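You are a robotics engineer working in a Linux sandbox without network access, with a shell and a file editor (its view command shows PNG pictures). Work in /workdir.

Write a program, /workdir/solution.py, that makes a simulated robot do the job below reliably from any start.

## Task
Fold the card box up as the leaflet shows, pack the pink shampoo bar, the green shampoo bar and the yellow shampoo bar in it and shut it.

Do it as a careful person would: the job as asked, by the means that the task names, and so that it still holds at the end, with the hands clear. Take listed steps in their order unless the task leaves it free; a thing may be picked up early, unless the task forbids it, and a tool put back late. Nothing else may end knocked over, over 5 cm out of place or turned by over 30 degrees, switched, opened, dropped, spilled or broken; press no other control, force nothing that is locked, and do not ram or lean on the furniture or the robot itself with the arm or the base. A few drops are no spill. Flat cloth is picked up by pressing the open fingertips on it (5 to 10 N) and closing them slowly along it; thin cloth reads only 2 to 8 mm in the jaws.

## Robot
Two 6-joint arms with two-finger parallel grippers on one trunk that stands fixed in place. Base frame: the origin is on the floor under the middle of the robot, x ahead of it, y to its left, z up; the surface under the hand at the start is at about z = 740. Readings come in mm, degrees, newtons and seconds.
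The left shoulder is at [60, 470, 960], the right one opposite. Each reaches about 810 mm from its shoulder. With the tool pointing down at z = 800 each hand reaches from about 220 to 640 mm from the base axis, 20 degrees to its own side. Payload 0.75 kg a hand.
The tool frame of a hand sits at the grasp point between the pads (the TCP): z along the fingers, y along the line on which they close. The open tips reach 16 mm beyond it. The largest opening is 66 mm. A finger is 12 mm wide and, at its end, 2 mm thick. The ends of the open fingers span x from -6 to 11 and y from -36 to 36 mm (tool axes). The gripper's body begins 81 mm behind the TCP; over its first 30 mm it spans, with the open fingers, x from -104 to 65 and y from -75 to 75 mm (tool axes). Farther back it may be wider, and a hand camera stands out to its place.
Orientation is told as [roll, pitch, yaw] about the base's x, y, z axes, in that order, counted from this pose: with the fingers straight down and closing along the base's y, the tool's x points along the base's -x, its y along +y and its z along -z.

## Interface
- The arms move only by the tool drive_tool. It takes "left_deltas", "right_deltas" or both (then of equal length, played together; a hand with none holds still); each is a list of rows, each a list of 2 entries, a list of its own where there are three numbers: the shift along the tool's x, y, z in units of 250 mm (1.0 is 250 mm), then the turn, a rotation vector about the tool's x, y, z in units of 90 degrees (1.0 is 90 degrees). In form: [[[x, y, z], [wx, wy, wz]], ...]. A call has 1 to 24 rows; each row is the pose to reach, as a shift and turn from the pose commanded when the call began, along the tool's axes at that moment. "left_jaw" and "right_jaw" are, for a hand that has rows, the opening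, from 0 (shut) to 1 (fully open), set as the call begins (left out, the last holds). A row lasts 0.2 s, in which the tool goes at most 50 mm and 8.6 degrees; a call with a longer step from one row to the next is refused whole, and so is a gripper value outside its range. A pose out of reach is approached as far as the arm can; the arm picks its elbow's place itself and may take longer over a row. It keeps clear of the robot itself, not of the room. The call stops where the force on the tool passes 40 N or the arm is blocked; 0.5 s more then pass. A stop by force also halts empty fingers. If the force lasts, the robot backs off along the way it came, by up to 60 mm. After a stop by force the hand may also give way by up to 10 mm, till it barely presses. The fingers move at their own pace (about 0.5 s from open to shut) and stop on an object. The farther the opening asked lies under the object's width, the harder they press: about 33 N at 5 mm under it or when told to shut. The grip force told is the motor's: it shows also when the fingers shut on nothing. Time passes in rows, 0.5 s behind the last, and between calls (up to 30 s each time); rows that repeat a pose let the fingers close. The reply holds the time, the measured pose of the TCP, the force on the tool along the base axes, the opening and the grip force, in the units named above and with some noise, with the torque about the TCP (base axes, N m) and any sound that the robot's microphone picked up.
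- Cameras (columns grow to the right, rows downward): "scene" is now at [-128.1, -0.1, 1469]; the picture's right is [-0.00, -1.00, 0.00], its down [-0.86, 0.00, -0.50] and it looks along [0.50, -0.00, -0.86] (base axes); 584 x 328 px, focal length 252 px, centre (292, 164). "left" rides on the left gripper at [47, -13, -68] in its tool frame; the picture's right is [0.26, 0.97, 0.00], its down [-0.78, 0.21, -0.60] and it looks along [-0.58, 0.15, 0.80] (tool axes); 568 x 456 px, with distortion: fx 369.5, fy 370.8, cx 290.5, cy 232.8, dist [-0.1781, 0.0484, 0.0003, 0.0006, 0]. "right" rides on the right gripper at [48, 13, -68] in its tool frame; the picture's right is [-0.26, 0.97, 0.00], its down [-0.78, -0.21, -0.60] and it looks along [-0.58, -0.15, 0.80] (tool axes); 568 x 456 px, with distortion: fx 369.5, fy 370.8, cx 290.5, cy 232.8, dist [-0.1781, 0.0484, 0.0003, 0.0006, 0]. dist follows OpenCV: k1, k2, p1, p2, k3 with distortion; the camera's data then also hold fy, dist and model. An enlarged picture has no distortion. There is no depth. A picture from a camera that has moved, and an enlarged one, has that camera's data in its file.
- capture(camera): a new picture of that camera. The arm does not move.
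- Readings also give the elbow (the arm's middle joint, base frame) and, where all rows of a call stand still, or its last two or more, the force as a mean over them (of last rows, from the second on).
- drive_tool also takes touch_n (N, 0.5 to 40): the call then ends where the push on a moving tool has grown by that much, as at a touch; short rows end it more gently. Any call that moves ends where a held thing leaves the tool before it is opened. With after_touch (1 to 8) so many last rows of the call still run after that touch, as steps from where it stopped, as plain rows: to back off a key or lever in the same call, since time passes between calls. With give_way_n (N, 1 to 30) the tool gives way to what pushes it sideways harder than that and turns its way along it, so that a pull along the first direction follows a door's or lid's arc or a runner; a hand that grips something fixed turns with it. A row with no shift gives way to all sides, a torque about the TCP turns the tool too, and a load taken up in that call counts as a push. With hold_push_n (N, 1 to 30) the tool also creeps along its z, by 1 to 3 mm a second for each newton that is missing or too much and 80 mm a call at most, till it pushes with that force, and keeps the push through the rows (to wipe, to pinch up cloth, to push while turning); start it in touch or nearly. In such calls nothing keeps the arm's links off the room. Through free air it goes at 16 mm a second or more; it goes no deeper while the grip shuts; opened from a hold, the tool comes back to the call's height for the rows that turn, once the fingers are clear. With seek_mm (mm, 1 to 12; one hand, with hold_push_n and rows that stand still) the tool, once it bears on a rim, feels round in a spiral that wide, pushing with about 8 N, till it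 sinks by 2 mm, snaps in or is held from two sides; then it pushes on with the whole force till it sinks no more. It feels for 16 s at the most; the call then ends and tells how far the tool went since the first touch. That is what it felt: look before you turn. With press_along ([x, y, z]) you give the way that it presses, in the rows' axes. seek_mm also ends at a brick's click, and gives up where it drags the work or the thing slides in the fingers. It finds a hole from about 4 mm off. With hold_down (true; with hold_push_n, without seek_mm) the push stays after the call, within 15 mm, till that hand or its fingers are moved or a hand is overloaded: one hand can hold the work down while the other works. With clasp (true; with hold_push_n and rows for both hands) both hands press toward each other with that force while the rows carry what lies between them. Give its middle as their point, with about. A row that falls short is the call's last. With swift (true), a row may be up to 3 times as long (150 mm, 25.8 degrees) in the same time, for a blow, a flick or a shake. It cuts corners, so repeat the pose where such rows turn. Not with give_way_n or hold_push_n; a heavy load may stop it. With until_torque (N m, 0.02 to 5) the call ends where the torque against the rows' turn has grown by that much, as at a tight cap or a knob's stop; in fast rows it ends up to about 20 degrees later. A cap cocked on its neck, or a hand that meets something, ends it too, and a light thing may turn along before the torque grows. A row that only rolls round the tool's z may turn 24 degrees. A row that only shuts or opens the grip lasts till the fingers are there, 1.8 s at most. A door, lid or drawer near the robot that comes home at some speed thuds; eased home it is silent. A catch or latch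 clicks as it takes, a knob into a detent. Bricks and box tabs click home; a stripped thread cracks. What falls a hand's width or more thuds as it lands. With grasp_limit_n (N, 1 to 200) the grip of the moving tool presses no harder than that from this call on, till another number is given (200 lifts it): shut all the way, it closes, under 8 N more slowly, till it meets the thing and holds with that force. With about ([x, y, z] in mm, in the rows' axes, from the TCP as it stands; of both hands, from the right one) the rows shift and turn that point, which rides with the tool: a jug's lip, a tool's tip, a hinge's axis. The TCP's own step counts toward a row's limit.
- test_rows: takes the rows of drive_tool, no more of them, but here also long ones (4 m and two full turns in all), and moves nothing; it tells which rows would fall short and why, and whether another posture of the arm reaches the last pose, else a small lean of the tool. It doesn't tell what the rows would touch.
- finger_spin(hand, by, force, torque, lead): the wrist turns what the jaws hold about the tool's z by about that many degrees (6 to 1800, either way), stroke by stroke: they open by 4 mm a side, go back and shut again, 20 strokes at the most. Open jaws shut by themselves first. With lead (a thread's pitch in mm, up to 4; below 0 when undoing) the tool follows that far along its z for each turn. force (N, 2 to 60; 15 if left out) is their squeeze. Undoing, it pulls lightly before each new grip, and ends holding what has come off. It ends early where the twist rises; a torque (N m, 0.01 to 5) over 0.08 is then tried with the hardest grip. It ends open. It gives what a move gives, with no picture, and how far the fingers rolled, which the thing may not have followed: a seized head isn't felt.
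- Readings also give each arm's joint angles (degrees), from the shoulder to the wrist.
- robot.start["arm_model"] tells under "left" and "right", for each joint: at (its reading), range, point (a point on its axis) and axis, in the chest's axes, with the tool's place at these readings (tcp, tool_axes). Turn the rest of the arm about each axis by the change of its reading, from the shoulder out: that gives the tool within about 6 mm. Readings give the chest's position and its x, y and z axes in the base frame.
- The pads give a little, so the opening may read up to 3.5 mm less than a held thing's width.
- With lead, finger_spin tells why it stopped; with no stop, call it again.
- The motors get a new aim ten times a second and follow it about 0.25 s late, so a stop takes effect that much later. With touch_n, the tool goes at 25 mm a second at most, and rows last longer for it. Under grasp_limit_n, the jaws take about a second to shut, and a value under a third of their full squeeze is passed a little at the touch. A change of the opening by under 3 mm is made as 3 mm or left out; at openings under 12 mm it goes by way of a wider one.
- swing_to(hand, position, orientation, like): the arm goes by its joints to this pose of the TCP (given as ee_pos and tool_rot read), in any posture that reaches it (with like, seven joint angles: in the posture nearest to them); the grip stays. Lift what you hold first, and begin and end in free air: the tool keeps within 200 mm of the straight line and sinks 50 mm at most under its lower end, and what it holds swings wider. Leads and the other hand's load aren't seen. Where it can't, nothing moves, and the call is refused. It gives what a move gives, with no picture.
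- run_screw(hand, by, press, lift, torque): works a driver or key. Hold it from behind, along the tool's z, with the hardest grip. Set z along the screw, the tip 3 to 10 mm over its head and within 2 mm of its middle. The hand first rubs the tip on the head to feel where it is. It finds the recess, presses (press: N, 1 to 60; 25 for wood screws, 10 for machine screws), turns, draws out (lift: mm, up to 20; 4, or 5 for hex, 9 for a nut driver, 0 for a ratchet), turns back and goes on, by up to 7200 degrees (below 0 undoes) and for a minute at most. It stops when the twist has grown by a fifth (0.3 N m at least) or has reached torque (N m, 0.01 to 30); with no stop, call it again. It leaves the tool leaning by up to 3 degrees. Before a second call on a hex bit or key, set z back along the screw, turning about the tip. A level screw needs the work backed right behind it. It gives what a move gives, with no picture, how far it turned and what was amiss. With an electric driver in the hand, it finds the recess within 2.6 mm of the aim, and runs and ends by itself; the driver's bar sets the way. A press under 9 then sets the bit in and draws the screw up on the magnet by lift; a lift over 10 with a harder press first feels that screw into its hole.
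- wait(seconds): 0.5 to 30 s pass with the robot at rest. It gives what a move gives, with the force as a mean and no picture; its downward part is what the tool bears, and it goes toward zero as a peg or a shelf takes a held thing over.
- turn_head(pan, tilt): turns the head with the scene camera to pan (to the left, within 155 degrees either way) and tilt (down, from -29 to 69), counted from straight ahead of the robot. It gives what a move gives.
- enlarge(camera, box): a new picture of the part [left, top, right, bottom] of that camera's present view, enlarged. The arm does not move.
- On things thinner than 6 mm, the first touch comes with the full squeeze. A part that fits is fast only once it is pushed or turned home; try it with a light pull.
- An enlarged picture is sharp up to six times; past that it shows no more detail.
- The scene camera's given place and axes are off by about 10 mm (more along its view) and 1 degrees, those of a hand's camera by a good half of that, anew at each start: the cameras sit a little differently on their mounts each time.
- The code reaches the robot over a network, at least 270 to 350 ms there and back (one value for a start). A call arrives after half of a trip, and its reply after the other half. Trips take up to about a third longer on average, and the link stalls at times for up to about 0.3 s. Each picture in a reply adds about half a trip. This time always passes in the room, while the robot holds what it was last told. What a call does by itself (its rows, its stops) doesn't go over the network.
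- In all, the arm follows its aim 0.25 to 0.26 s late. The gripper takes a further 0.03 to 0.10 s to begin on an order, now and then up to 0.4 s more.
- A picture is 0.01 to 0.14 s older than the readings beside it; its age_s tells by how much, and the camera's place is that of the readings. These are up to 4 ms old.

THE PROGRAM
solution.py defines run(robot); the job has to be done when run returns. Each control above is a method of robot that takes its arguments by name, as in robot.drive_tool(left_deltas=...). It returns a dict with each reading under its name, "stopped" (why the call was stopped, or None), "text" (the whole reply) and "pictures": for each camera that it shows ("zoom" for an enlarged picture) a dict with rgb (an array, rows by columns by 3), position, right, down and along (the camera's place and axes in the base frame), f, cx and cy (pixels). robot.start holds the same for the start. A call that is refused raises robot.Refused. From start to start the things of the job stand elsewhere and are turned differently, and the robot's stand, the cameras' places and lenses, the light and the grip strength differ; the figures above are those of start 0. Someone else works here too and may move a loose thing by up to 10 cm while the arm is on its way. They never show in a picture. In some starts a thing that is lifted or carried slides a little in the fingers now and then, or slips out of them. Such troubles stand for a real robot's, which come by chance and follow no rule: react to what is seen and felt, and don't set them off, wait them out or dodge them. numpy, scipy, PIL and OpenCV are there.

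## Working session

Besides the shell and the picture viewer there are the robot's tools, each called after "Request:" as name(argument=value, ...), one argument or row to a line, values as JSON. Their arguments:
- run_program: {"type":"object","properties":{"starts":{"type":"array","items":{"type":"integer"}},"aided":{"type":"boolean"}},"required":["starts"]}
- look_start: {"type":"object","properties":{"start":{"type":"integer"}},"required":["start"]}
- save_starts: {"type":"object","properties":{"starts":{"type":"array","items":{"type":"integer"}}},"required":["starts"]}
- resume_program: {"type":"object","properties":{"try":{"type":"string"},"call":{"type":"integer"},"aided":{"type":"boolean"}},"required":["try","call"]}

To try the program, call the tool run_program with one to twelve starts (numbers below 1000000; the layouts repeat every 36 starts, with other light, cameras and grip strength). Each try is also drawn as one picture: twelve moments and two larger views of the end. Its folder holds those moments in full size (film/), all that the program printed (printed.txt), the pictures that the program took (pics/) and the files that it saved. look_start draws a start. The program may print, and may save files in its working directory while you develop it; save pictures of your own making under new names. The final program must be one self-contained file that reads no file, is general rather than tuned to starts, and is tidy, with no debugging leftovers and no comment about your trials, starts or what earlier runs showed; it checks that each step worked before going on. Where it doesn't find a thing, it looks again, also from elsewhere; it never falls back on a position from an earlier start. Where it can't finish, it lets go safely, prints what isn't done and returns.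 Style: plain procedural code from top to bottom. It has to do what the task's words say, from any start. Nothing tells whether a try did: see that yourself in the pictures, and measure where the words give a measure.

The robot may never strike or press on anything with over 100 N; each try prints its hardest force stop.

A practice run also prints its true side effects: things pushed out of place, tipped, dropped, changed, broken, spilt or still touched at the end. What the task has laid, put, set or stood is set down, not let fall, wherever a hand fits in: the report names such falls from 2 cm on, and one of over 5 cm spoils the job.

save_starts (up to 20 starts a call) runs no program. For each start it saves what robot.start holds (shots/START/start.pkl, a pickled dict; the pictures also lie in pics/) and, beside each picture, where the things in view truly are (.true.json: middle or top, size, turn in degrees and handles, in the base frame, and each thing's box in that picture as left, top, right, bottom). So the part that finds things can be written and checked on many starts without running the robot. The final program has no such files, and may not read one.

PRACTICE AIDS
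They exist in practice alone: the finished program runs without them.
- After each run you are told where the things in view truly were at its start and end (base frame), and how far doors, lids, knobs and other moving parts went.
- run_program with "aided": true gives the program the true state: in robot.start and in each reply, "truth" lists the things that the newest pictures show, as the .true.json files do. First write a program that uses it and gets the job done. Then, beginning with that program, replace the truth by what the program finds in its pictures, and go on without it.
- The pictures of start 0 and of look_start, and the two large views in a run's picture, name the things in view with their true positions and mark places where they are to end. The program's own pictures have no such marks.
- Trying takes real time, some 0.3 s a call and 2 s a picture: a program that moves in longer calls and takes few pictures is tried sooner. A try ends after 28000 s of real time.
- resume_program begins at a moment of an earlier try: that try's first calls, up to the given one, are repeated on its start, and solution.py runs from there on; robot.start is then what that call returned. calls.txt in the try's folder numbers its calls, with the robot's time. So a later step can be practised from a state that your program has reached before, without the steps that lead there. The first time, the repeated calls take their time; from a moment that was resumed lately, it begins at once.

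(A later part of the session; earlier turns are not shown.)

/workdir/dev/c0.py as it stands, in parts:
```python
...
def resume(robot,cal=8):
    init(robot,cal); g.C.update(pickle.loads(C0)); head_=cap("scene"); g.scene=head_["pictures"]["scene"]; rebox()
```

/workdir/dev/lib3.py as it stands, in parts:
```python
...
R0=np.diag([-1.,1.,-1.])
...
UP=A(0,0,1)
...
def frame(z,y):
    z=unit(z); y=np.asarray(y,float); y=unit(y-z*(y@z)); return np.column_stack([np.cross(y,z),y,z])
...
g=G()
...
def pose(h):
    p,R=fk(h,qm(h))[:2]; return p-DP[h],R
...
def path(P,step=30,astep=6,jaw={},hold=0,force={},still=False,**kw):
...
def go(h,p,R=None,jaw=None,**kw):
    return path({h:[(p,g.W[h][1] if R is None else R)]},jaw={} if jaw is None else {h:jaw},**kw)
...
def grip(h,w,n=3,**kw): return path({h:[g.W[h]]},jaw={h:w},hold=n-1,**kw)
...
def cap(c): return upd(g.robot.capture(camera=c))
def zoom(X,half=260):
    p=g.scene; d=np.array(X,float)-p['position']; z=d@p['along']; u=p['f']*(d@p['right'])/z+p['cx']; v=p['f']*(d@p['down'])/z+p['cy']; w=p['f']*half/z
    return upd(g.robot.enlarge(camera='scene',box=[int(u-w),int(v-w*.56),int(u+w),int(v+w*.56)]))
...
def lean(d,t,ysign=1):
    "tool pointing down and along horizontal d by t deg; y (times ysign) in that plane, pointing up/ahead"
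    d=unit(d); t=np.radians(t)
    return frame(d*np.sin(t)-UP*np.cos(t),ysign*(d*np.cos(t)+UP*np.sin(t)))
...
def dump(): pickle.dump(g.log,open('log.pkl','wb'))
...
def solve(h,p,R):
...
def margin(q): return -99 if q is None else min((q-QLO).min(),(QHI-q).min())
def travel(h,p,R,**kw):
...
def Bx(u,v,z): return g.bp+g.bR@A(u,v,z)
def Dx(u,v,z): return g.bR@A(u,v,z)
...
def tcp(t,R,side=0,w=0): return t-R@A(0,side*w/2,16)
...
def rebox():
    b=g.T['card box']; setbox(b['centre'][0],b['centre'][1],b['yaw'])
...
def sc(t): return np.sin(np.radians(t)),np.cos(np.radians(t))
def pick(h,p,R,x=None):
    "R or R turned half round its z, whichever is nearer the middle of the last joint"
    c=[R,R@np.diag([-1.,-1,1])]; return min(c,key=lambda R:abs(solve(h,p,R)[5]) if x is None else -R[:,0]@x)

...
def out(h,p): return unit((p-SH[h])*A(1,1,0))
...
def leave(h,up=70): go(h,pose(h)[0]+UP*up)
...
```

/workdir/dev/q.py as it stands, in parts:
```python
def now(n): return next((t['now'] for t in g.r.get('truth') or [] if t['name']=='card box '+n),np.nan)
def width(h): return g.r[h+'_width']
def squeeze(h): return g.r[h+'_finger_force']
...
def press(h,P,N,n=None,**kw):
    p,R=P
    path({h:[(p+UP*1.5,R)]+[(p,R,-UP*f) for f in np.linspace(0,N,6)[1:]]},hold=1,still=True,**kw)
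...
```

```bash
cd /workdir && ls && ls dev
```

```text
cal.pkl
dev
geo.py
lay.py
m.png
mont.py
pics
res.py
runs
shots
solution.py
start0
t.py
t2.py
t3.py
c0.py
e1.py
e10.py
e11.py
e12.py
e13.py
e14.py
e15.py
e16.py
e2.py
e3.py
e4.py
e5.py
e6.py
e7.py
e8.py
e9.py
flat.py
kin.py
lib0.py
lib1.py
lib2.py
lib3.py
p.py
q.py
r.py
vis.py
```

```bash
cd /workdir && cat dev/lib3.py
```

```text
import numpy as np, json, warnings, pickle
from scipy.spatial.transform import Rotation as Rot
warnings.simplefilter('ignore')
np.set_printoptions(precision=1,suppress=True,linewidth=200)
R0=np.diag([-1.,1.,-1.])
A=lambda *v: np.array(v,float)
UP=A(0,0,1)
def rpy2R(r): return Rot.from_euler('xyz',r,degrees=True).as_matrix()@R0
def R2rpy(R): return Rot.from_matrix(R@R0).as_euler('xyz',degrees=True)
def rv(v): return Rot.from_rotvec(np.radians(v)).as_matrix()
def logR(R): return np.degrees(Rot.from_matrix(R).as_rotvec())
def unit(v): v=np.asarray(v,float); return v/np.linalg.norm(v)
def frame(z,y):
    z=unit(z); y=np.asarray(y,float); y=unit(y-z*(y@z)); return np.column_stack([np.cross(y,z),y,z])
def _rot(a,t):
    K=np.array([[0,-a[2],a[1]],[a[2],0,-a[0]],[-a[1],a[0],0.]]); return np.eye(3)+np.sin(t)*K+(1-np.cos(t))*K@K
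def fk(h,q):
    s=1 if h=='left' else -1
    ax=[[0,0,-s],[0,1,0],[0,1,0],[-s,0,0],[0,1,0],[-s,0,0]]
    off=[[60,470*s,960],[0,0,0],[59.55,0,300],[0,0,0],[300,0,0],[0,0,0]]
    R=np.eye(3); p=np.zeros(3); P=[];Z=[]
    for i in range(6):
        p=p+R@off[i]; P.append(p); Z.append(R@ax[i])
        R=R@_rot(ax[i],np.radians(q[i]-(90 if i==2 else 0)))
    return p+R[:,0]*199.7,R@np.array([[0,0,1.],[0,1,0],[-1,0,0]]),np.array(P),np.array(Z)
def ik(h,p,R,q):
    q=np.array(q,float)
    for _ in range(25):
        a,Ra,P,Z=fk(h,q); e=np.r_[p-a,200*np.radians(logR(R@Ra.T))]
        if np.abs(e).max()<0.02: break
        J=np.vstack([np.cross(Z,a-P).T,200*Z.T]); q+=np.degrees(np.linalg.solve(J.T@J+25*np.eye(6),J.T@e))
    return q
FRIC=A(.22,.75,.55,.25,.22,.3)
def sag(h,q):
    p,R,P,Z=fk(h,q); lev=lambda x,j:(np.cross(x-P[j],-UP)@Z[j])/1000*9.81
    hand=p-R[:,2]*110-R[:,0]*15
    return A(0,.16*(lev(P[2],1)*.9+lev(P[4],1)*.45+lev(hand,1)*.65),.2*(lev(P[4],2)*.45+lev(hand,2)*.65),.9*.65*lev(hand,3),.08*.65*lev(hand,4),0)
class G: pass
g=G()
H=('left','right')
CAL={8:{'left':A(-.25,-.19,.03,1.55,-.25,1.71),'right':A(-1.7,-1.3,1.45,4.25,-.17,1.8)}}
def init(robot,cal=None):
    g.dq=CAL[cal] if cal is not None else {h:np.zeros(6) for h in H}
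    g.robot=robot; g.T={}; g.log=[]; upd(robot.start)
    g.C={h:read(h) for h in H}; g.W={h:pose(h) for h in H}; g.q={h:qm(h) for h in H}; g.s={h:np.zeros(6) for h in H}; g.b={h:np.zeros(6) for h in H}
def upd(r):
    g.r={**getattr(g,'r',{}),'truth':None,**r}
    for t in r.get('truth') or []: g.T[t['name'].replace('card box ','')]=t
    return r
def read(h): return np.array(g.r[h+'_ee_pos'],float), rpy2R(g.r[h+'_tool_rot'])
def qm(h): return ik(h,*read(h),np.delete(g.r[h+'_joint angles'],2))+g.dq[h]
DP={'left':A(0,0,-.4),'right':A(0,0,2.8)}
def pose(h):
    p,R=fk(h,qm(h))[:2]; return p-DP[h],R
def swing(h,p,R,**k):
    p=np.array(p,float); c=p+A(0,0,7)
    upd(g.robot.swing_to(hand=h,position=[float(x) for x in c],orientation=[float(x) for x in R2rpy(R)],**k)); g.C[h]=(c,R)
    g.W[h]=pose(h); g.q[h]=qm(h); g.s[h]=np.zeros(6); g.b[h]=np.zeros(6)
    return go(h,p,R)
def show(h,tag=''):
    r=g.r; p,R=pose(h)
    print(tag,h[0],'t',r['t'],'p',p.round(1),'e',(p-g.W[h][0]).round(1),logR(R@g.W[h][1].T).round(1),'F',np.round(r[h+'_contact_force']),'w',r[h+'_width'],(r['stopped'] or '')[:80])
def interp(a,b,step,astep):
    w=logR(b[1]@a[1].T); n=int(np.ceil(max(np.linalg.norm(b[0]-a[0])/step,np.linalg.norm(w)/astep,1e-6)))
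    return [(a[0]+(b[0]-a[0])*k/n,rv(w*k/n)@a[1]) for k in range(1,n+1)]
KP=A(80,200,240,55,110,20)
def ff(h,q,F):
    p,R,P,Z=fk(h,q); return np.degrees(np.cross(Z,(p+16*R[:,2]-P)/1000)@F/KP)
class Stop(Exception): pass
def path(P,step=30,astep=6,jaw={},hold=0,force={},still=False,**kw):
    rows={}
    for h,W in P.items():
        c=g.W[h]; rows[h]=[]; q=g.q[h]; s=g.s[h]; last=g.C[h]
        for w in W:
            f=w[2] if len(w)>2 else force.get(h); w=(np.array(w[0],float),w[1])
            for x in interp(c,w,step,astep):
                q2=solve(h,x[0]+DP[h],x[1]); assert margin(q2)>0,('reach',h,x[0],q2)
                if q2[4]<12 or abs(q2[3]-q[3])>60: q2=ik(h,x[0]+DP[h],x[1],q)
                s=s*.5 if still else np.clip(s+(q2-q)/0.25,-1,1); q=q2
                cm=fk(h,q-g.dq[h]-sag(h,q)+FRIC*s+g.b[h]+(ff(h,q,f) if f is not None else 0))[:2]
                for y in interp(last,cm,48,8.4): rows[h].append((y,x,q,s))
                last=cm
            c=w
    n=max(len(r) for r in rows.values())+hold
    for h in rows: rows[h]+=[rows[h][-1]]*(n-len(rows[h]))
    for i in range(0,n,24):
        a={}
        for h in rows:
            p,R=g.C[h]
            a[h+'_deltas']=[[(R.T@(y[0][0]-p)/250).tolist(),(logR(R.T@y[0][1])/90).tolist()] for y in rows[h][i:i+24]]
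            if h in jaw: a[h+'_jaw']=float(np.clip(jaw[h]/66,0,1))
        r=upd(g.robot.drive_tool(**a,**kw))
        if any('out of reach' in k for k in r): g.r['stopped']='short '+str([(h,pose(h)[0].round(),rows[h][i:i+24][-1][1][0].round()) for h in rows])
        for h in rows: g.C[h],g.W[h],g.q[h],g.s[h]=rows[h][i:i+24][-1]
        g.log.append(dict(C=dict(g.C),W=dict(g.W),force=force,r={k:v for k,v in g.r.items() if k not in('text','pictures')}))
        if g.r['stopped']:
            print('STOP',g.r['stopped'])
            for h in rows: g.C[h]=read(h); g.W[h]=pose(h); g.q[h]=qm(h); g.s[h]=np.zeros(6)
            raise Stop
    return g.r
def go(h,p,R=None,jaw=None,**kw):
    return path({h:[(p,g.W[h][1] if R is None else R)]},jaw={} if jaw is None else {h:jaw},**kw)
def by(h,d,**kw): return go(h,g.W[h][0]+d,**kw)
def grip(h,w,n=3,**kw): return path({h:[g.W[h]]},jaw={h:w},hold=n-1,**kw)
def trim(h):
    g.b[h]=g.b[h]+0.8*(g.q[h]-qm(h)); return go(h,*g.W[h])
def land(h,step=4,mx=60,press=0):
    "down until the tool lags; returns z read at contact"
    e0=pose(h)[0][2]-g.W[h][0][2]
    for k in range(int(mx/step)):
        by(h,A(0,0,-step)); e=pose(h)[0][2]-g.W[h][0][2]
        if k==0: e0=min(max(e0,e),2)
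        if e-e0>2.5: break
    z=pose(h)[0][2]; p=g.W[h][0].copy(); p[2]=z-e0-press; go(h,p); return z
def cap(c): return upd(g.robot.capture(camera=c))
def zoom(X,half=260):
    p=g.scene; d=np.array(X,float)-p['position']; z=d@p['along']; u=p['f']*(d@p['right'])/z+p['cx']; v=p['f']*(d@p['down'])/z+p['cy']; w=p['f']*half/z
    return upd(g.robot.enlarge(camera='scene',box=[int(u-w),int(v-w*.56),int(u+w),int(v+w*.56)]))
def head(pan,tilt):
    upd(g.robot.turn_head(pan=pan,tilt=tilt)); g.scene=cap('scene')['pictures']['scene']
def ang(tag=''):
    T={t['name'].replace('card box ',''):t for t in g.r.get('truth') or []}
    b=T.get('card box',{})
    print(tag,'   box',b.get('centre'),b.get('yaw'),b.get('tilt'),{n:t['now'] for n,t in T.items() if abs(t.get('now',0))>0.4})
def B(u,v,z):
    b=g.T['card box']; return A(b['centre'][0],b['centre'][1],740+z)+rv([0,0,b['yaw']])@A(u,v,0)
def D(u,v,z): return rv([0,0,g.T['card box']['yaw']])@A(u,v,z)
def lean(d,t,ysign=1):
    "tool pointing down and along horizontal d by t deg; y (times ysign) in that plane, pointing up/ahead"
    d=unit(d); t=np.radians(t)
    return frame(d*np.sin(t)-UP*np.cos(t),ysign*(d*np.cos(t)+UP*np.sin(t)))
def log(tag):
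    g.log.append(dict(tag=tag,C=dict(g.C),W=dict(g.W),r={k:v for k,v in g.r.items() if k not in('text',)}))
def dump(): pickle.dump(g.log,open('log.pkl','wb'))
QLO=A(-175,-104,2,-175,-105,-175); QHI=A(175,70,178,175,126,175)
def solve(h,p,R):
    "closed form, wrist bent down; None if out of reach"
    s=1 if h=='left' else -1
    w=np.asarray(p,float)-R[:,2]*199.7-A(60,470*s,960); r=np.hypot(w[0],w[1]); d=np.hypot(r,w[2]); a=np.hypot(59.55,300)
    if d>a+300-0.5 or d<60: return None
    q1=-s*np.degrees(np.arctan2(w[1],w[0]))
    up=np.degrees(np.arctan2(w[2],r)+np.arccos((a*a+d*d-9e4)/(2*a*d))); dn=np.degrees(np.arctan2(w[2],r)-np.arccos((9e4+d*d-a*a)/(600*d)))
    q2=90-up-11.227; q3=90-dn-q2
    M=(_rot([0,0,-s],np.radians(q1))@_rot([0,1,0],np.radians(-dn))).T@R@np.array([[0,0,-1.],[0,1,0],[1,0,0]])
    e=Rot.from_matrix(M).as_euler('XYX',degrees=True)
    return A(q1,q2,q3,-s*e[0],e[1],-s*e[2])
def margin(q): return -99 if q is None else min((q-QLO).min(),(QHI-q).min())
def travel(h,p,R,**kw):
    p=np.array(p,float)
    q1=solve(h,p+DP[h],R); assert margin(q1)>0,('travel',h,p,q1)
    q0=g.q[h]; n=int(np.abs(q1-q0).max()/3)+1
    W=[fk(h,q0+(q1-q0)*k/n)[:2] for k in range(n+1)]
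    zmin=min(W[0][0][2],W[-1][0][2])
    W=[(A(a[0],a[1],max(a[2],zmin))-DP[h],b) for a,b in W]
    K=[W[0]]
    for i in range(1,n+1):
        if i==n or np.linalg.norm(W[i+1][0]-K[-1][0])>38 or np.linalg.norm(logR(W[i+1][1]@K[-1][1].T))>7.2: K.append(W[i])
    return path({h:K[1:]},step=40,astep=7.5,**kw)
CAMP={'left':np.array([47.,-13,-68]),'right':np.array([48.,13,-68])}
def _camR(s):
    M=np.array([[s*0.26,0.97,0],[-0.78,s*0.21,-0.60],[-0.58,s*0.15,0.80]]).T
    u,_,v=np.linalg.svd(M); return u@v
CAMR={'left':_camR(1),'right':_camR(-1)}

def Bx(u,v,z): return g.bp+g.bR@A(u,v,z)
def Dx(u,v,z): return g.bR@A(u,v,z)
def setbox(x,y,yaw): g.bp=A(x,y,740); g.bR=rv([0,0,yaw])
def inbox(p): return g.bR.T@(p-g.bp)
def tip(h,side=0,P=None,w=None):
    p,R=P or pose(h); w=g.r[h+'_width'] if w is None else w
    return p+R@A(0,side*w/2,16)
def tcp(t,R,side=0,w=0): return t-R@A(0,side*w/2,16)
def watch(h,X,d,dist=190):
    "point the hand camera at X from direction d (unit, from X to camera)"
    best=None; al=-unit(d)
    for a in range(0,360,15):
        Rc=frame(al,rv(al*a)@np.cross(al,A(.3,.2,1))); R=Rc@CAMR[h].T; p=X-al*dist-R@CAMP[h]; q=solve(h,p,R)
        if margin(q)<6 or q[4]<10 or (R[:,0]*A(0,0,1)).sum()>0.6 or (p+16*R[:,2])[2]<765: continue
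        sc=Rc[2,1]+abs(q[3])/400
        if best is None or sc<best[0]: best=(sc,p,R)
    travel(h,best[1]+A(0,0,60),best[2]); go(h,best[1])

def sync(h):
    p,R=read(h); p=p+A(0,0,15)
    upd(g.robot.swing_to(hand=h,position=[float(x) for x in p],orientation=[float(x) for x in R2rpy(R)])); g.C[h]=(p,R)
    g.W[h]=pose(h); g.q[h]=qm(h); g.s[h]=np.zeros(6); g.b[h]=np.zeros(6)

def rebox():
    b=g.T['card box']; setbox(b['centre'][0],b['centre'][1],b['yaw'])
def st(tag,h,*names):
    b=g.T['card box']
    print(tag,'w%.1f f%.0f'%(g.r[h+'_width'],g.r[h+'_finger_force']),inbox(tip(h,1)),inbox(tip(h,-1)),'F',np.round(g.r[h+'_contact_force']),b['centre'],b['yaw'],b['tilt'],[g.T[n]['now'] for n in names])
def sc(t): return np.sin(np.radians(t)),np.cos(np.radians(t))
def pick(h,p,R,x=None):
    "R or R turned half round its z, whichever is nearer the middle of the last joint"
    c=[R,R@np.diag([-1.,-1,1])]; return min(c,key=lambda R:abs(solve(h,p,R)[5]) if x is None else -R[:,0]@x)

SH={'left':A(60,470,0),'right':A(60,-470,0)}
def out(h,p): return unit((p-SH[h])*A(1,1,0))
def hold(h,p,N=15,t=45,az=0):
    for t in range(t,0,-2):
        R=lean(rv([0,0,az])@out(h,p),t); q=solve(h,tcp(p,R),R)
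        if q is not None and q[4]>15 and abs(q[3])<80: break
    R=pick(h,tcp(p,R),R)
    travel(h,tcp(p+UP*60,R),R,jaw={h:0}); go(h,tcp(p+UP*6,R)); go(h,tcp(p,R),force={h:-UP*N},hold=1)
def leave(h,up=70): go(h,pose(h)[0]+UP*up)
def drag(h,at,to,N=7):
    p=Bx(*at,3); hold(h,p,N,15); R=g.W[h][1]; d=A(*to,740)-g.bp
    go(h,tcp(p+d,R),force={h:-UP*N+unit(d)*N*.7},step=15,hold=1); st('dragged',h); leave(h); rebox()
```

```bash
cd /workdir && cat dev/q.py && cat dev/r.py && cat dev/e16.py && cat dev/e14.py && cat dev/c0.py && cat res.py
```

```text
def now(n): return next((t['now'] for t in g.r.get('truth') or [] if t['name']=='card box '+n),np.nan)
def width(h): return g.r[h+'_width']
def squeeze(h): return g.r[h+'_finger_force']
class Crease:
    def __init__(s,h,o,n,names=(),z=0,x=None):
        s.h=h; s.o=Bx(*o,z); s.n=Dx(*n,0); R=pick(h,s.o+UP*30,frame(-UP,s.n),x); s.s=1 if R[:,1]@s.n>0 else -1; s.names=names; s.on=(o,n)
    def R(s,t): return frame(s.n*sc(t)[0]-UP*sc(t)[1],s.s*s.n)
    def X(s,x,z): return s.o+s.n*x+UP*z
    def inner(s,x,z,t,w): return tcp(s.X(x,z),s.R(t),-s.s,w),s.R(t)
    def outer(s,x,z,t,w): return tcp(s.X(x,z),s.R(t),s.s,w),s.R(t)
    def state(s,o=None):
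        o=s.o if o is None else o
        R=pose(s.h)[1]; a=tip(s.h,-s.s)-o; b=tip(s.h,s.s)-o
        return np.round([a@s.n,a[2],b@s.n,b[2],np.degrees(np.arctan2(R[:,2]@s.n,-R[2,2]))],1)
    def rep(s,tag):
        b=g.T['card box']
        print('%-6s w%.1f f%.0f'%(tag,width(s.h),squeeze(s.h)),s.state(),'F%.0f'%g.r[s.h+'_contact_force'][2],'%.0f %.0f %.0f'%(*b['centre'][:2],b['yaw']),b['tilt'] or '',[now(n) for n in s.names])
def edge(L,th): return L*sc(th)[1]+1.5*sc(th)[0]
def depth(L,d,th,t): return L*sc(th-t)[0]-d*sc(t)[0]-1.5*sc(t)[1]
def span(L,d,th,t): return edge(L,th-t)+d*sc(t)[1]-1.5*sc(t)[0]-.105*max(0,depth(L,d,th,t))
def follow(L,d,s,t): return t+np.degrees(np.arcsin(min(1,(s+d*sc(t)[0]+1.5*sc(t)[1])/L)))
def angle(L,d,w,t):
    return min(np.arange(t+3,t+84,.5),key=lambda th:abs(span(L,d,th,t)-w))
def press(h,P,N,n=None,**kw):
    p,R=P
    path({h:[(p+UP*1.5,R)]+[(p,R,-UP*f) for f in np.linspace(0,N,6)[1:]]},hold=1,still=True,**kw)
def feel(c,L,d,N):
    h=c.h; F={h:-UP*N}
    travel(h,*c.inner(-d,70,2,66),jaw={h:66},grasp_limit_n=200); go(h,*c.inner(-d,9,2,66))
    press(h,c.inner(-d,3,2,66),N); b=c.state(); c.rep('inner'); c.z=b[1]
    go(h,*c.outer(66-d,c.z-2.5,-4.5,66),force=F,hold=1,astep=2.5); a=c.state(); c.rep('outer')
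    c.t0=np.degrees(np.arcsin((a[3]-b[1])/66))+.35; t=c.t0
    for k in range(3):
        go(h,*c.inner(-d,c.z,t,66),force=F,hold=1,astep=1.5); e=c.state(); c.rep('both')
        if e[3]-a[3]>-.1 and e[3]-a[3]<.9 and e[1]-b[1]<.3: break
        t+=c.t0-np.degrees(np.arcsin((e[3]-e[1])/66))
    c.t0=t
def fold(c,L,wend=4,N=19,top=42,dmax=31,lat=3,th=0,rounds=None,lim=9):
    h=c.h; d=min(dmax,61-L); feel(c,L,d,N); z=c.z; t0=c.t0
    def F(N,lat=0): return {h:-UP*N-c.n*lat}
    for k in range(rounds or 6):
        if k:
            d=min(dmax,62-edge(L,th)); t0=1; w=min(66,span(L,d,th,t0)+4)
            path({h:[c.inner(-dl+5,z+5,t,66),c.inner(-dl+7,z+6,t0,66)]},astep=7)
            go(h,*c.inner(-d,z+5,t0,w),jaw=w,hold=1)
            press(h,c.inner(-d,z,t0,w),N); c.rep('land')
        go(h,*c.inner(-d,z,t0,span(L,d,th,t0)),jaw=0,hold=6,force=F(N,lat*.5),grasp_limit_n=lim,still=True); c.rep('close%d'%k)
        w0=width(h); a=c.state(); d=w0-span(L,0,th,t0); c.o=c.o+c.n*(a[0]+d)
        s=max(1,depth(L,d,th,t0)); t=top if th>5 else 27
        def wid(t): return span(L,d,min(t+62,follow(L,d,s,t)),t)-t*.05
        ex=follow(L,d,s,t); w1=wid(t)
        path({h:[c.inner(-d,z,x,wid(x)) for x in np.linspace(t0,t,15)[1:]]},jaw={h:w1-7},force=F(N,lat),hold=1); c.rep('top')
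        w=width(h)
        print('   d %.1f th %.0f exp %.0f w1 %.1f'%(d,th,ex,w1))
        done=False
        if k>=2 and (ex-t>55 or w<w1-6) and not rounds:
            while w>wend+1:
                w=max(wend,w-6); go(h,*c.inner(-d,z,t,w+1),jaw=max(0,w-2),force=F(N-2,lat+2),grasp_limit_n=22,hold=1,still=True); c.rep('w%d'%w)
                if width(h)>w+4: break
            done=width(h)<22
        th=13 if th<5 else .6*(ex-5)-8
        t=release(c,d,t); dl=d
        if done: break
    path({h:[c.inner(-d,30,t,66),c.inner(-d+8,70,0,66)]}); c.rep('free')
def release(c,d,t):
    h=c.h; w0=min(66,width(h)+4); n=int(np.ceil((65.5-w0)/12))
    go(h,*c.inner(-d,c.z,t,w0),jaw=w0,force={h:-UP*9},still=True)
    for i in range(1,n+1):
        w=w0+(66-w0)*i/n; go(h,*c.inner(-d,c.z,t,w),jaw=w,force={h:-UP*9},still=True)
    c.rep('open'); c.o=c.o+c.n*(c.state()[0]+d)
    return t
def allang(tag):
    b=g.T['card box']; f=lambda *n:' '.join('%.0f'%now(x) for x in n)
    print('%-8s'%tag,'%.0f %.0f %.0f t%s'%(*b['centre'][:2],b['yaw'],b['tilt']),'| sides',f('left side','right side'),'| f.ears',f('left front ear','right front ear'),'| b.ears',f('left back ear','right back ear'),'| front',f('front wall','wall top','inner wall'),'| lid',f('back wall','lid','lid flap','left lid wing','right lid wing'))
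def holder(h,p,N=14,t=30):
    for t in range(t,0,-2):
        R=lean(out(h,p),t); q=solve(h,tcp(p,R),R)
        if q is not None and q[4]>15 and abs(q[3])<80: break
    R=pick(h,tcp(p,R),R)
    travel(h,tcp(p+UP*75,R),R,jaw={h:0},grasp_limit_n=200); go(h,tcp(p+UP*8,R)); press(h,(tcp(p,R),R),N)
def ear(h,sg,e,rho=26,w1=15):
    nm=('left' if sg<0 else 'right')+(' front ear' if e<0 else ' back ear')
    c=Crease(h,(sg*96.5,e*68.2),(sg,0),[nm,nm.split()[0]+' side'],x=Dx(0,-1,0)); b=Dx(0,e,0)
    def P(a,bb,z,w):
        p,R=c.inner(-a,z,0,w); return p+b*bb,R
    def arc(x): s,co=sc(x); return P(-7.5+rho*s-11*co,rho*co+11*s,28+4*s,42)
    travel(h,*P(-29,rho,80,42),jaw={h:42}); go(h,*P(-29,rho,28,42)); c.rep('down')
    path({h:[arc(x) for x in np.arange(0,136,15)]},hold=1); c.rep('swept')
    go(h,*P(17,-16,30,28),jaw=28,hold=1); c.rep('w28')
    go(h,*P(7.5,-18,30,w1),jaw=w1,hold=2); c.rep('w15')
    go(h,*P(22,-14,32,42),jaw=42)
    path({h:[P(24,-6,38,42),P(24,0,80,42)]}); c.rep('free')
def run(robot):
    resume(robot)
    try:
        for sg in (-1,1):
            rebox(); travel('right',Bx(sg*120,95,110),frame(-UP,Dx(1,0,0)) if frame(-UP,Dx(1,0,0))[:,0]@Dx(0,-1,0)>0 else frame(-UP,Dx(-1,0,0)))
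            holder('left',Bx(-sg*60,-135,3)); allang('held')
            for e in (1,-1): rebox(); ear('right',sg,e); allang('ear')
            leave('left',80)
        travel('left',[330,200,900],R0); cap('scene'); zoom(Bx(0,0,0))
    finally: dump()
def run(robot):
    init(robot,8); setbox(400.3,9.2,171.6)
    try:
        sync('left'); sync('right')
        travel('left',[330,400,1000],R0)
        head(-15,55)
        drag('right',(0,20),(385,-200))
        watch('left',Bx(0,0,10),Dx(0,-1,.5),450)
        h='right'
        rebox(); fold(Crease(h,(-96.5,0),(-1,0),['left side','left front ear']),45,wend=7)
        rebox(); fold(Crease(h,(96.5,0),(1,0),['right side','right front ear']),45,wend=7)
        cap('left')
    finally: dump()
C0=b'\x80\x04\x95\xbe\x01\x00\x00\x00\x00\x00\x00}\x94(\x8c\x04left\x94\x8c\x16numpy._core.multiarray\x94\x8c\x0c_reconstruct\x94\x93\x94\x8c\x05numpy\x94\x8c\x07ndarray\x94\x93\x94K\x00\x85\x94C\x01b\x94\x87\x94R\x94(K\x01K\x03\x85\x94h\x05\x8c\x05dtype\x94\x93\x94\x8c\x02f8\x94\x89\x88\x87\x94R\x94(K\x03\x8c\x01<\x94NNNJ\xff\xff\xff\xffJ\xff\xff\xff\xffK\x00t\x94b\x89C\x180\xb47v\xa8\x93|@\x1b\xa3\xc2\xfd\x8dc`@\xa0QE\ns\xab\x8c@\x94t\x94bh\x04h\x07K\x00\x85\x94h\t\x87\x94R\x94(K\x01K\x03K\x03\x86\x94h\x11\x89CH1\xcd\x81\x81\xe4D\xe6\xbf\nc\xff+:\xd1\xcc\xbf\xdbp\xf1\x9eW\xd2\xe5\xbf\xba^3\x93\xee9\xe3?c\x7f>1-\x9b\xd5?\xa1\xdb\xeb\xc0\xe7/\xe7\xbf</\xac\x12\x9e,\xd9?^\xf8\x85\x17@?\xed\xbfA\x18\xffF\x00\x84\xb9\xbf\x94t\x94b\x86\x94\x8c\x05right\x94h\x04h\x07K\x00\x85\x94h\t\x87\x94R\x94(K\x01K\x03\x85\x94h\x11\x89C\x18\x80_\xe8c\xf9\x7fq@Z"\xf7\x84f9c\xc0\x9c\x99\xb5\xd5{\'\x8a@\x94t\x94bh\x04h\x07K\x00\x85\x94h\t\x87\x94R\x94(K\x01K\x03K\x03\x86\x94h\x11\x89CH\xadJM\xfa\x7fC\xb9\xbf1P\xa5\xd9\xa8\xc5\xef\xbf!\xff\xc35\x8e\x15\xb1?p7\xf3\xe9\xfe\xd7\xef\xbf\xd6+vZ\x96=\xb9?7\x84.X3\x0es\xbf\xcbJ_n\xf6\x0f`\xbf\xf9N\xaaCI\x1e\xb1\xbf\xa2\xb7\xf0\x1f\xa6\xed\xef\xbf\x94t\x94b\x86\x94u.'
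def resume(robot,cal=8):
    init(robot,cal); g.C.update(pickle.loads(C0)); head_=cap("scene"); g.scene=head_["pictures"]["scene"]; rebox()
import sys,pickle,os,re
# res.py run call : writes dev/c0.py with the commanded poses after that call
run,call=sys.argv[1],int(sys.argv[2])
T={int(l.split()[0]):float(l.split()[1]) for l in open(f'runs/{run}/calls.txt') if l.split() and l.split()[0].isdigit()}
L=[a for a in pickle.load(open(f'runs/{run}/log.pkl','rb')) if a['r']['t']<=T[call]+.06]
a=L[-1]; print(T[call],a['r']['t'])
open('dev/c0.py','w').write('C0=%r\ndef resume(robot,cal=8):\n    init(robot,cal); g.C.update(pickle.loads(C0)); head_=cap("scene"); g.scene=head_["pictures"]["scene"]; rebox()\n'%pickle.dumps(a['C']))
```

```bash
cd /workdir && ls runs | tail -5 && ls runs/043_start8 runs/043_start8/film runs/043_start8/pics | head -60 && cat runs/043_start8/printed.txt && ls start0/pics
```

```text
039_start8
040_start8
041_start8
042_start8
043_start8
runs/043_start8:
calls.txt
film
film.png
log.pkl
pics
printed.txt
solution.py

runs/043_start8/film:
00_148s.png
01_149s.png
02_149s.png
03_160s.png
04_170s.png
05_170s.png
06_181s.png
07_181s.png
08_191s.png
09_204s.png
10_204s.png
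11_212s.png

runs/043_start8/pics:
103_left.json
103_left.png
104_scene.json
104_scene.png
held     388 -187 169 t0 | sides 79 80 | f.ears -1 -1 | b.ears -1 nan | front -0 -0 0 | lid 0 -0 nan 0 nan
down   w43.6 f0 [28.5 26.6 72.1 26.7  0.1] F2 388 -187 169  [-1.2, 79.1]
swept  w43.4 f0 [-13.8  31.3  29.6  31.7   0.5] F3 388 -187 169  [1.4, 116.6]
w28    w27.8 f0 [-10.1  31.2  17.7  31.4   0.4] F2 388 -187 169  [1.4, 110.9]
w15    w14.5 f0 [-4.4 29.9 10.1 30.   0.1] F3 388 -187 169  [1.4, 104.8]
free   w41.5 f0 [-22.8  80.7  18.7  80.9   0.3] F-4 380 -190 166  [1.3, 79.8]
ear      380 -190 166 t0 | sides 80 80 | f.ears -1 -1 | b.ears 1 nan | front -0 -0 1 | lid -0 0 nan 0 nan
down   w41.5 f0 [30.3 28.9 71.8 28.9  0.1] F3 380 -190 166  [-1.0, 79.6]
swept  w41.2 f0 [-16.1  32.9  25.1  33.1   0.4] F-2 365 -194 161  [4.6, 112.0]
w28    w27.9 f0 [-15.3  32.4  12.6  32.6   0.4] F-2 362 -195 159  [4.5, 107.9]
w15    w14.5 f0 [-8.4 32.4  6.1 32.4  0.2] F-0 362 -195 159  [3.5, 99.5]
free   w41.5 f0 [-23.4  78.5  18.1  78.6   0.1] F-4 361 -195 159  [0.6, 79.8]
ear      361 -195 159 t0 | sides 80 80 | f.ears 1 -1 | b.ears 1 -1 | front -1 0 1 | lid 0 nan nan nan nan
held     360 -192 159 t0 | sides 80 80 | f.ears 1 -1 | b.ears nan -1 | front -0 0 0 | lid 0 0 nan nan 0
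STOP short [('right', array([ 199., -233.,  840.]), array([ 189., -227.,  836.]))]
Traceback (most recent call last):
  File "solution.py", line 311, in run
    for e in (1,-1): rebox(); ear('right',sg,e); allang('ear')
                              ~~~^^^^^^^^^^^^^^
  File "solution.py", line 296, in ear
    travel(h,*P(-29,rho,80,42),jaw={h:42}); go(h,*P(-29,rho,28,42)); c.rep('down')
    ~~~~~~^^^^^^^^^^^^^^^^^^^^^^^^^^^^^^^^
  File "solution.py", line 158, in travel
    return path({h:K[1:]},step=40,astep=7.5,**kw)
  File "solution.py", line 99, in path
    raise Stop
<run_path>.Stop
000_left.json
000_left.png
000_right.json
000_right.png
000_scene.json
000_scene.png
```

View /workdir/start0/pics/000_scene.png

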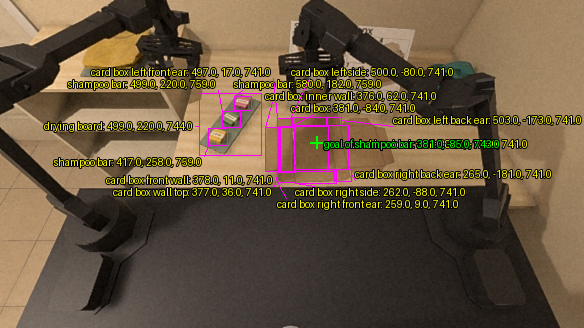

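```bash
cd /workdir
cat > dev/r.py <<'E'
def allang(tag):
    b=g.T['card box']; f=lambda *n:' '.join('%.0f'%now(x) for x in n)
    print('%-8s'%tag,'%.0f %.0f %.0f t%s'%(*b['centre'][:2],b['yaw'],b['tilt']),'| sides',f('left side','right side'),'| f.ears',f('left front ear','right front ear'),'| b.ears',f('left back ear','right back ear'),'| front',f('front wall','wall top','inner wall'),'| lid',f('back wall','lid','lid flap','left lid wing','right lid wing'))
def holder(h,p,N=14,t=30):
    for t in range(t,0,-2):
        R=lean(out(h,p),t); q=solve(h,tcp(p,R),R)
        if q is not None and q[4]>15 and abs(q[3])<80: break
    R=pick(h,tcp(p,R),R)
    travel(h,tcp(p+UP*75,R),R,jaw={h:0},grasp_limit_n=200); go(h,tcp(p+UP*8,R)); press(h,(tcp(p,R),R),N)
def earpose(h,sg,e,rho=40,ths=84,top=150):
    a=Dx(sg*sc(ths)[1],0,sc(ths)[0]); d0=Dx(0,e,0); n0=Dx(-sg*sc(ths)[0],0,sc(ths)[1]); o=Bx(sg*96.5,e*68.2,1.5)
    for s in (1,-1):
        def P(f,z=24,s=s):
            d=d0*sc(f)[1]+n0*sc(f)[0]; R=frame(-a,np.cross(-a,s*d)); return tcp(o+a*z+d*rho,R),R
        Q=[solve(h,*P(f)) for f in range(0,top+1,10)]
        if min(margin(q) for q in Q)>3 and np.abs(np.diff(Q,axis=0)).max()<40: return P
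def ear(h,sg,e,top=150,back=88):
    nm=('left' if sg<0 else 'right')+(' front ear' if e<0 else ' back ear')
    P=earpose(h,sg,e)
    def rep(t): b=g.T['card box']; print('  ',t,'w%.1f f%.0f'%(width(h),squeeze(h)),now(nm),now(nm.split()[0]+' side'),b['centre'],b['yaw'],(pose(h)[0]-g.W[h][0]).round(1))
    travel(h,*P(0,75),jaw={h:26},grasp_limit_n=200); go(h,*P(0)); rep('down')
    grip(h,0,4); rep('shut')
    for a,b in ((0,50),(50,100),(100,top)):
        path({h:[P(f) for f in np.linspace(a,b,8)[1:]]},astep=8); rep('f%d'%b)
    path({h:[P(f) for f in np.linspace(top,back,9)[1:]]},astep=8); rep('back')
    grip(h,20,2); go(h,*P(back,75)); rep('free')
E
cat > dev/e17.py <<'E'
def run(robot):
    resume(robot)
    try:
        for sg in (-1,1):
            rebox(); travel('right',*earpose('right',sg,1)(0,95))
            holder('left',Bx(-sg*60,-135,3)); allang('held')
            for e in (1,-1): rebox(); ear('right',sg,e); allang('ear')
            travel('right',*earpose('right',sg,1)(88,95))
            leave('left',80)
        travel('left',[330,200,900],R0); cap('scene'); zoom(Bx(0,0,0))
    finally: dump()
E
cat dev/lib3.py dev/q.py dev/r.py dev/c0.py dev/e17.py > solution.py
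```

```text
(no output)
```

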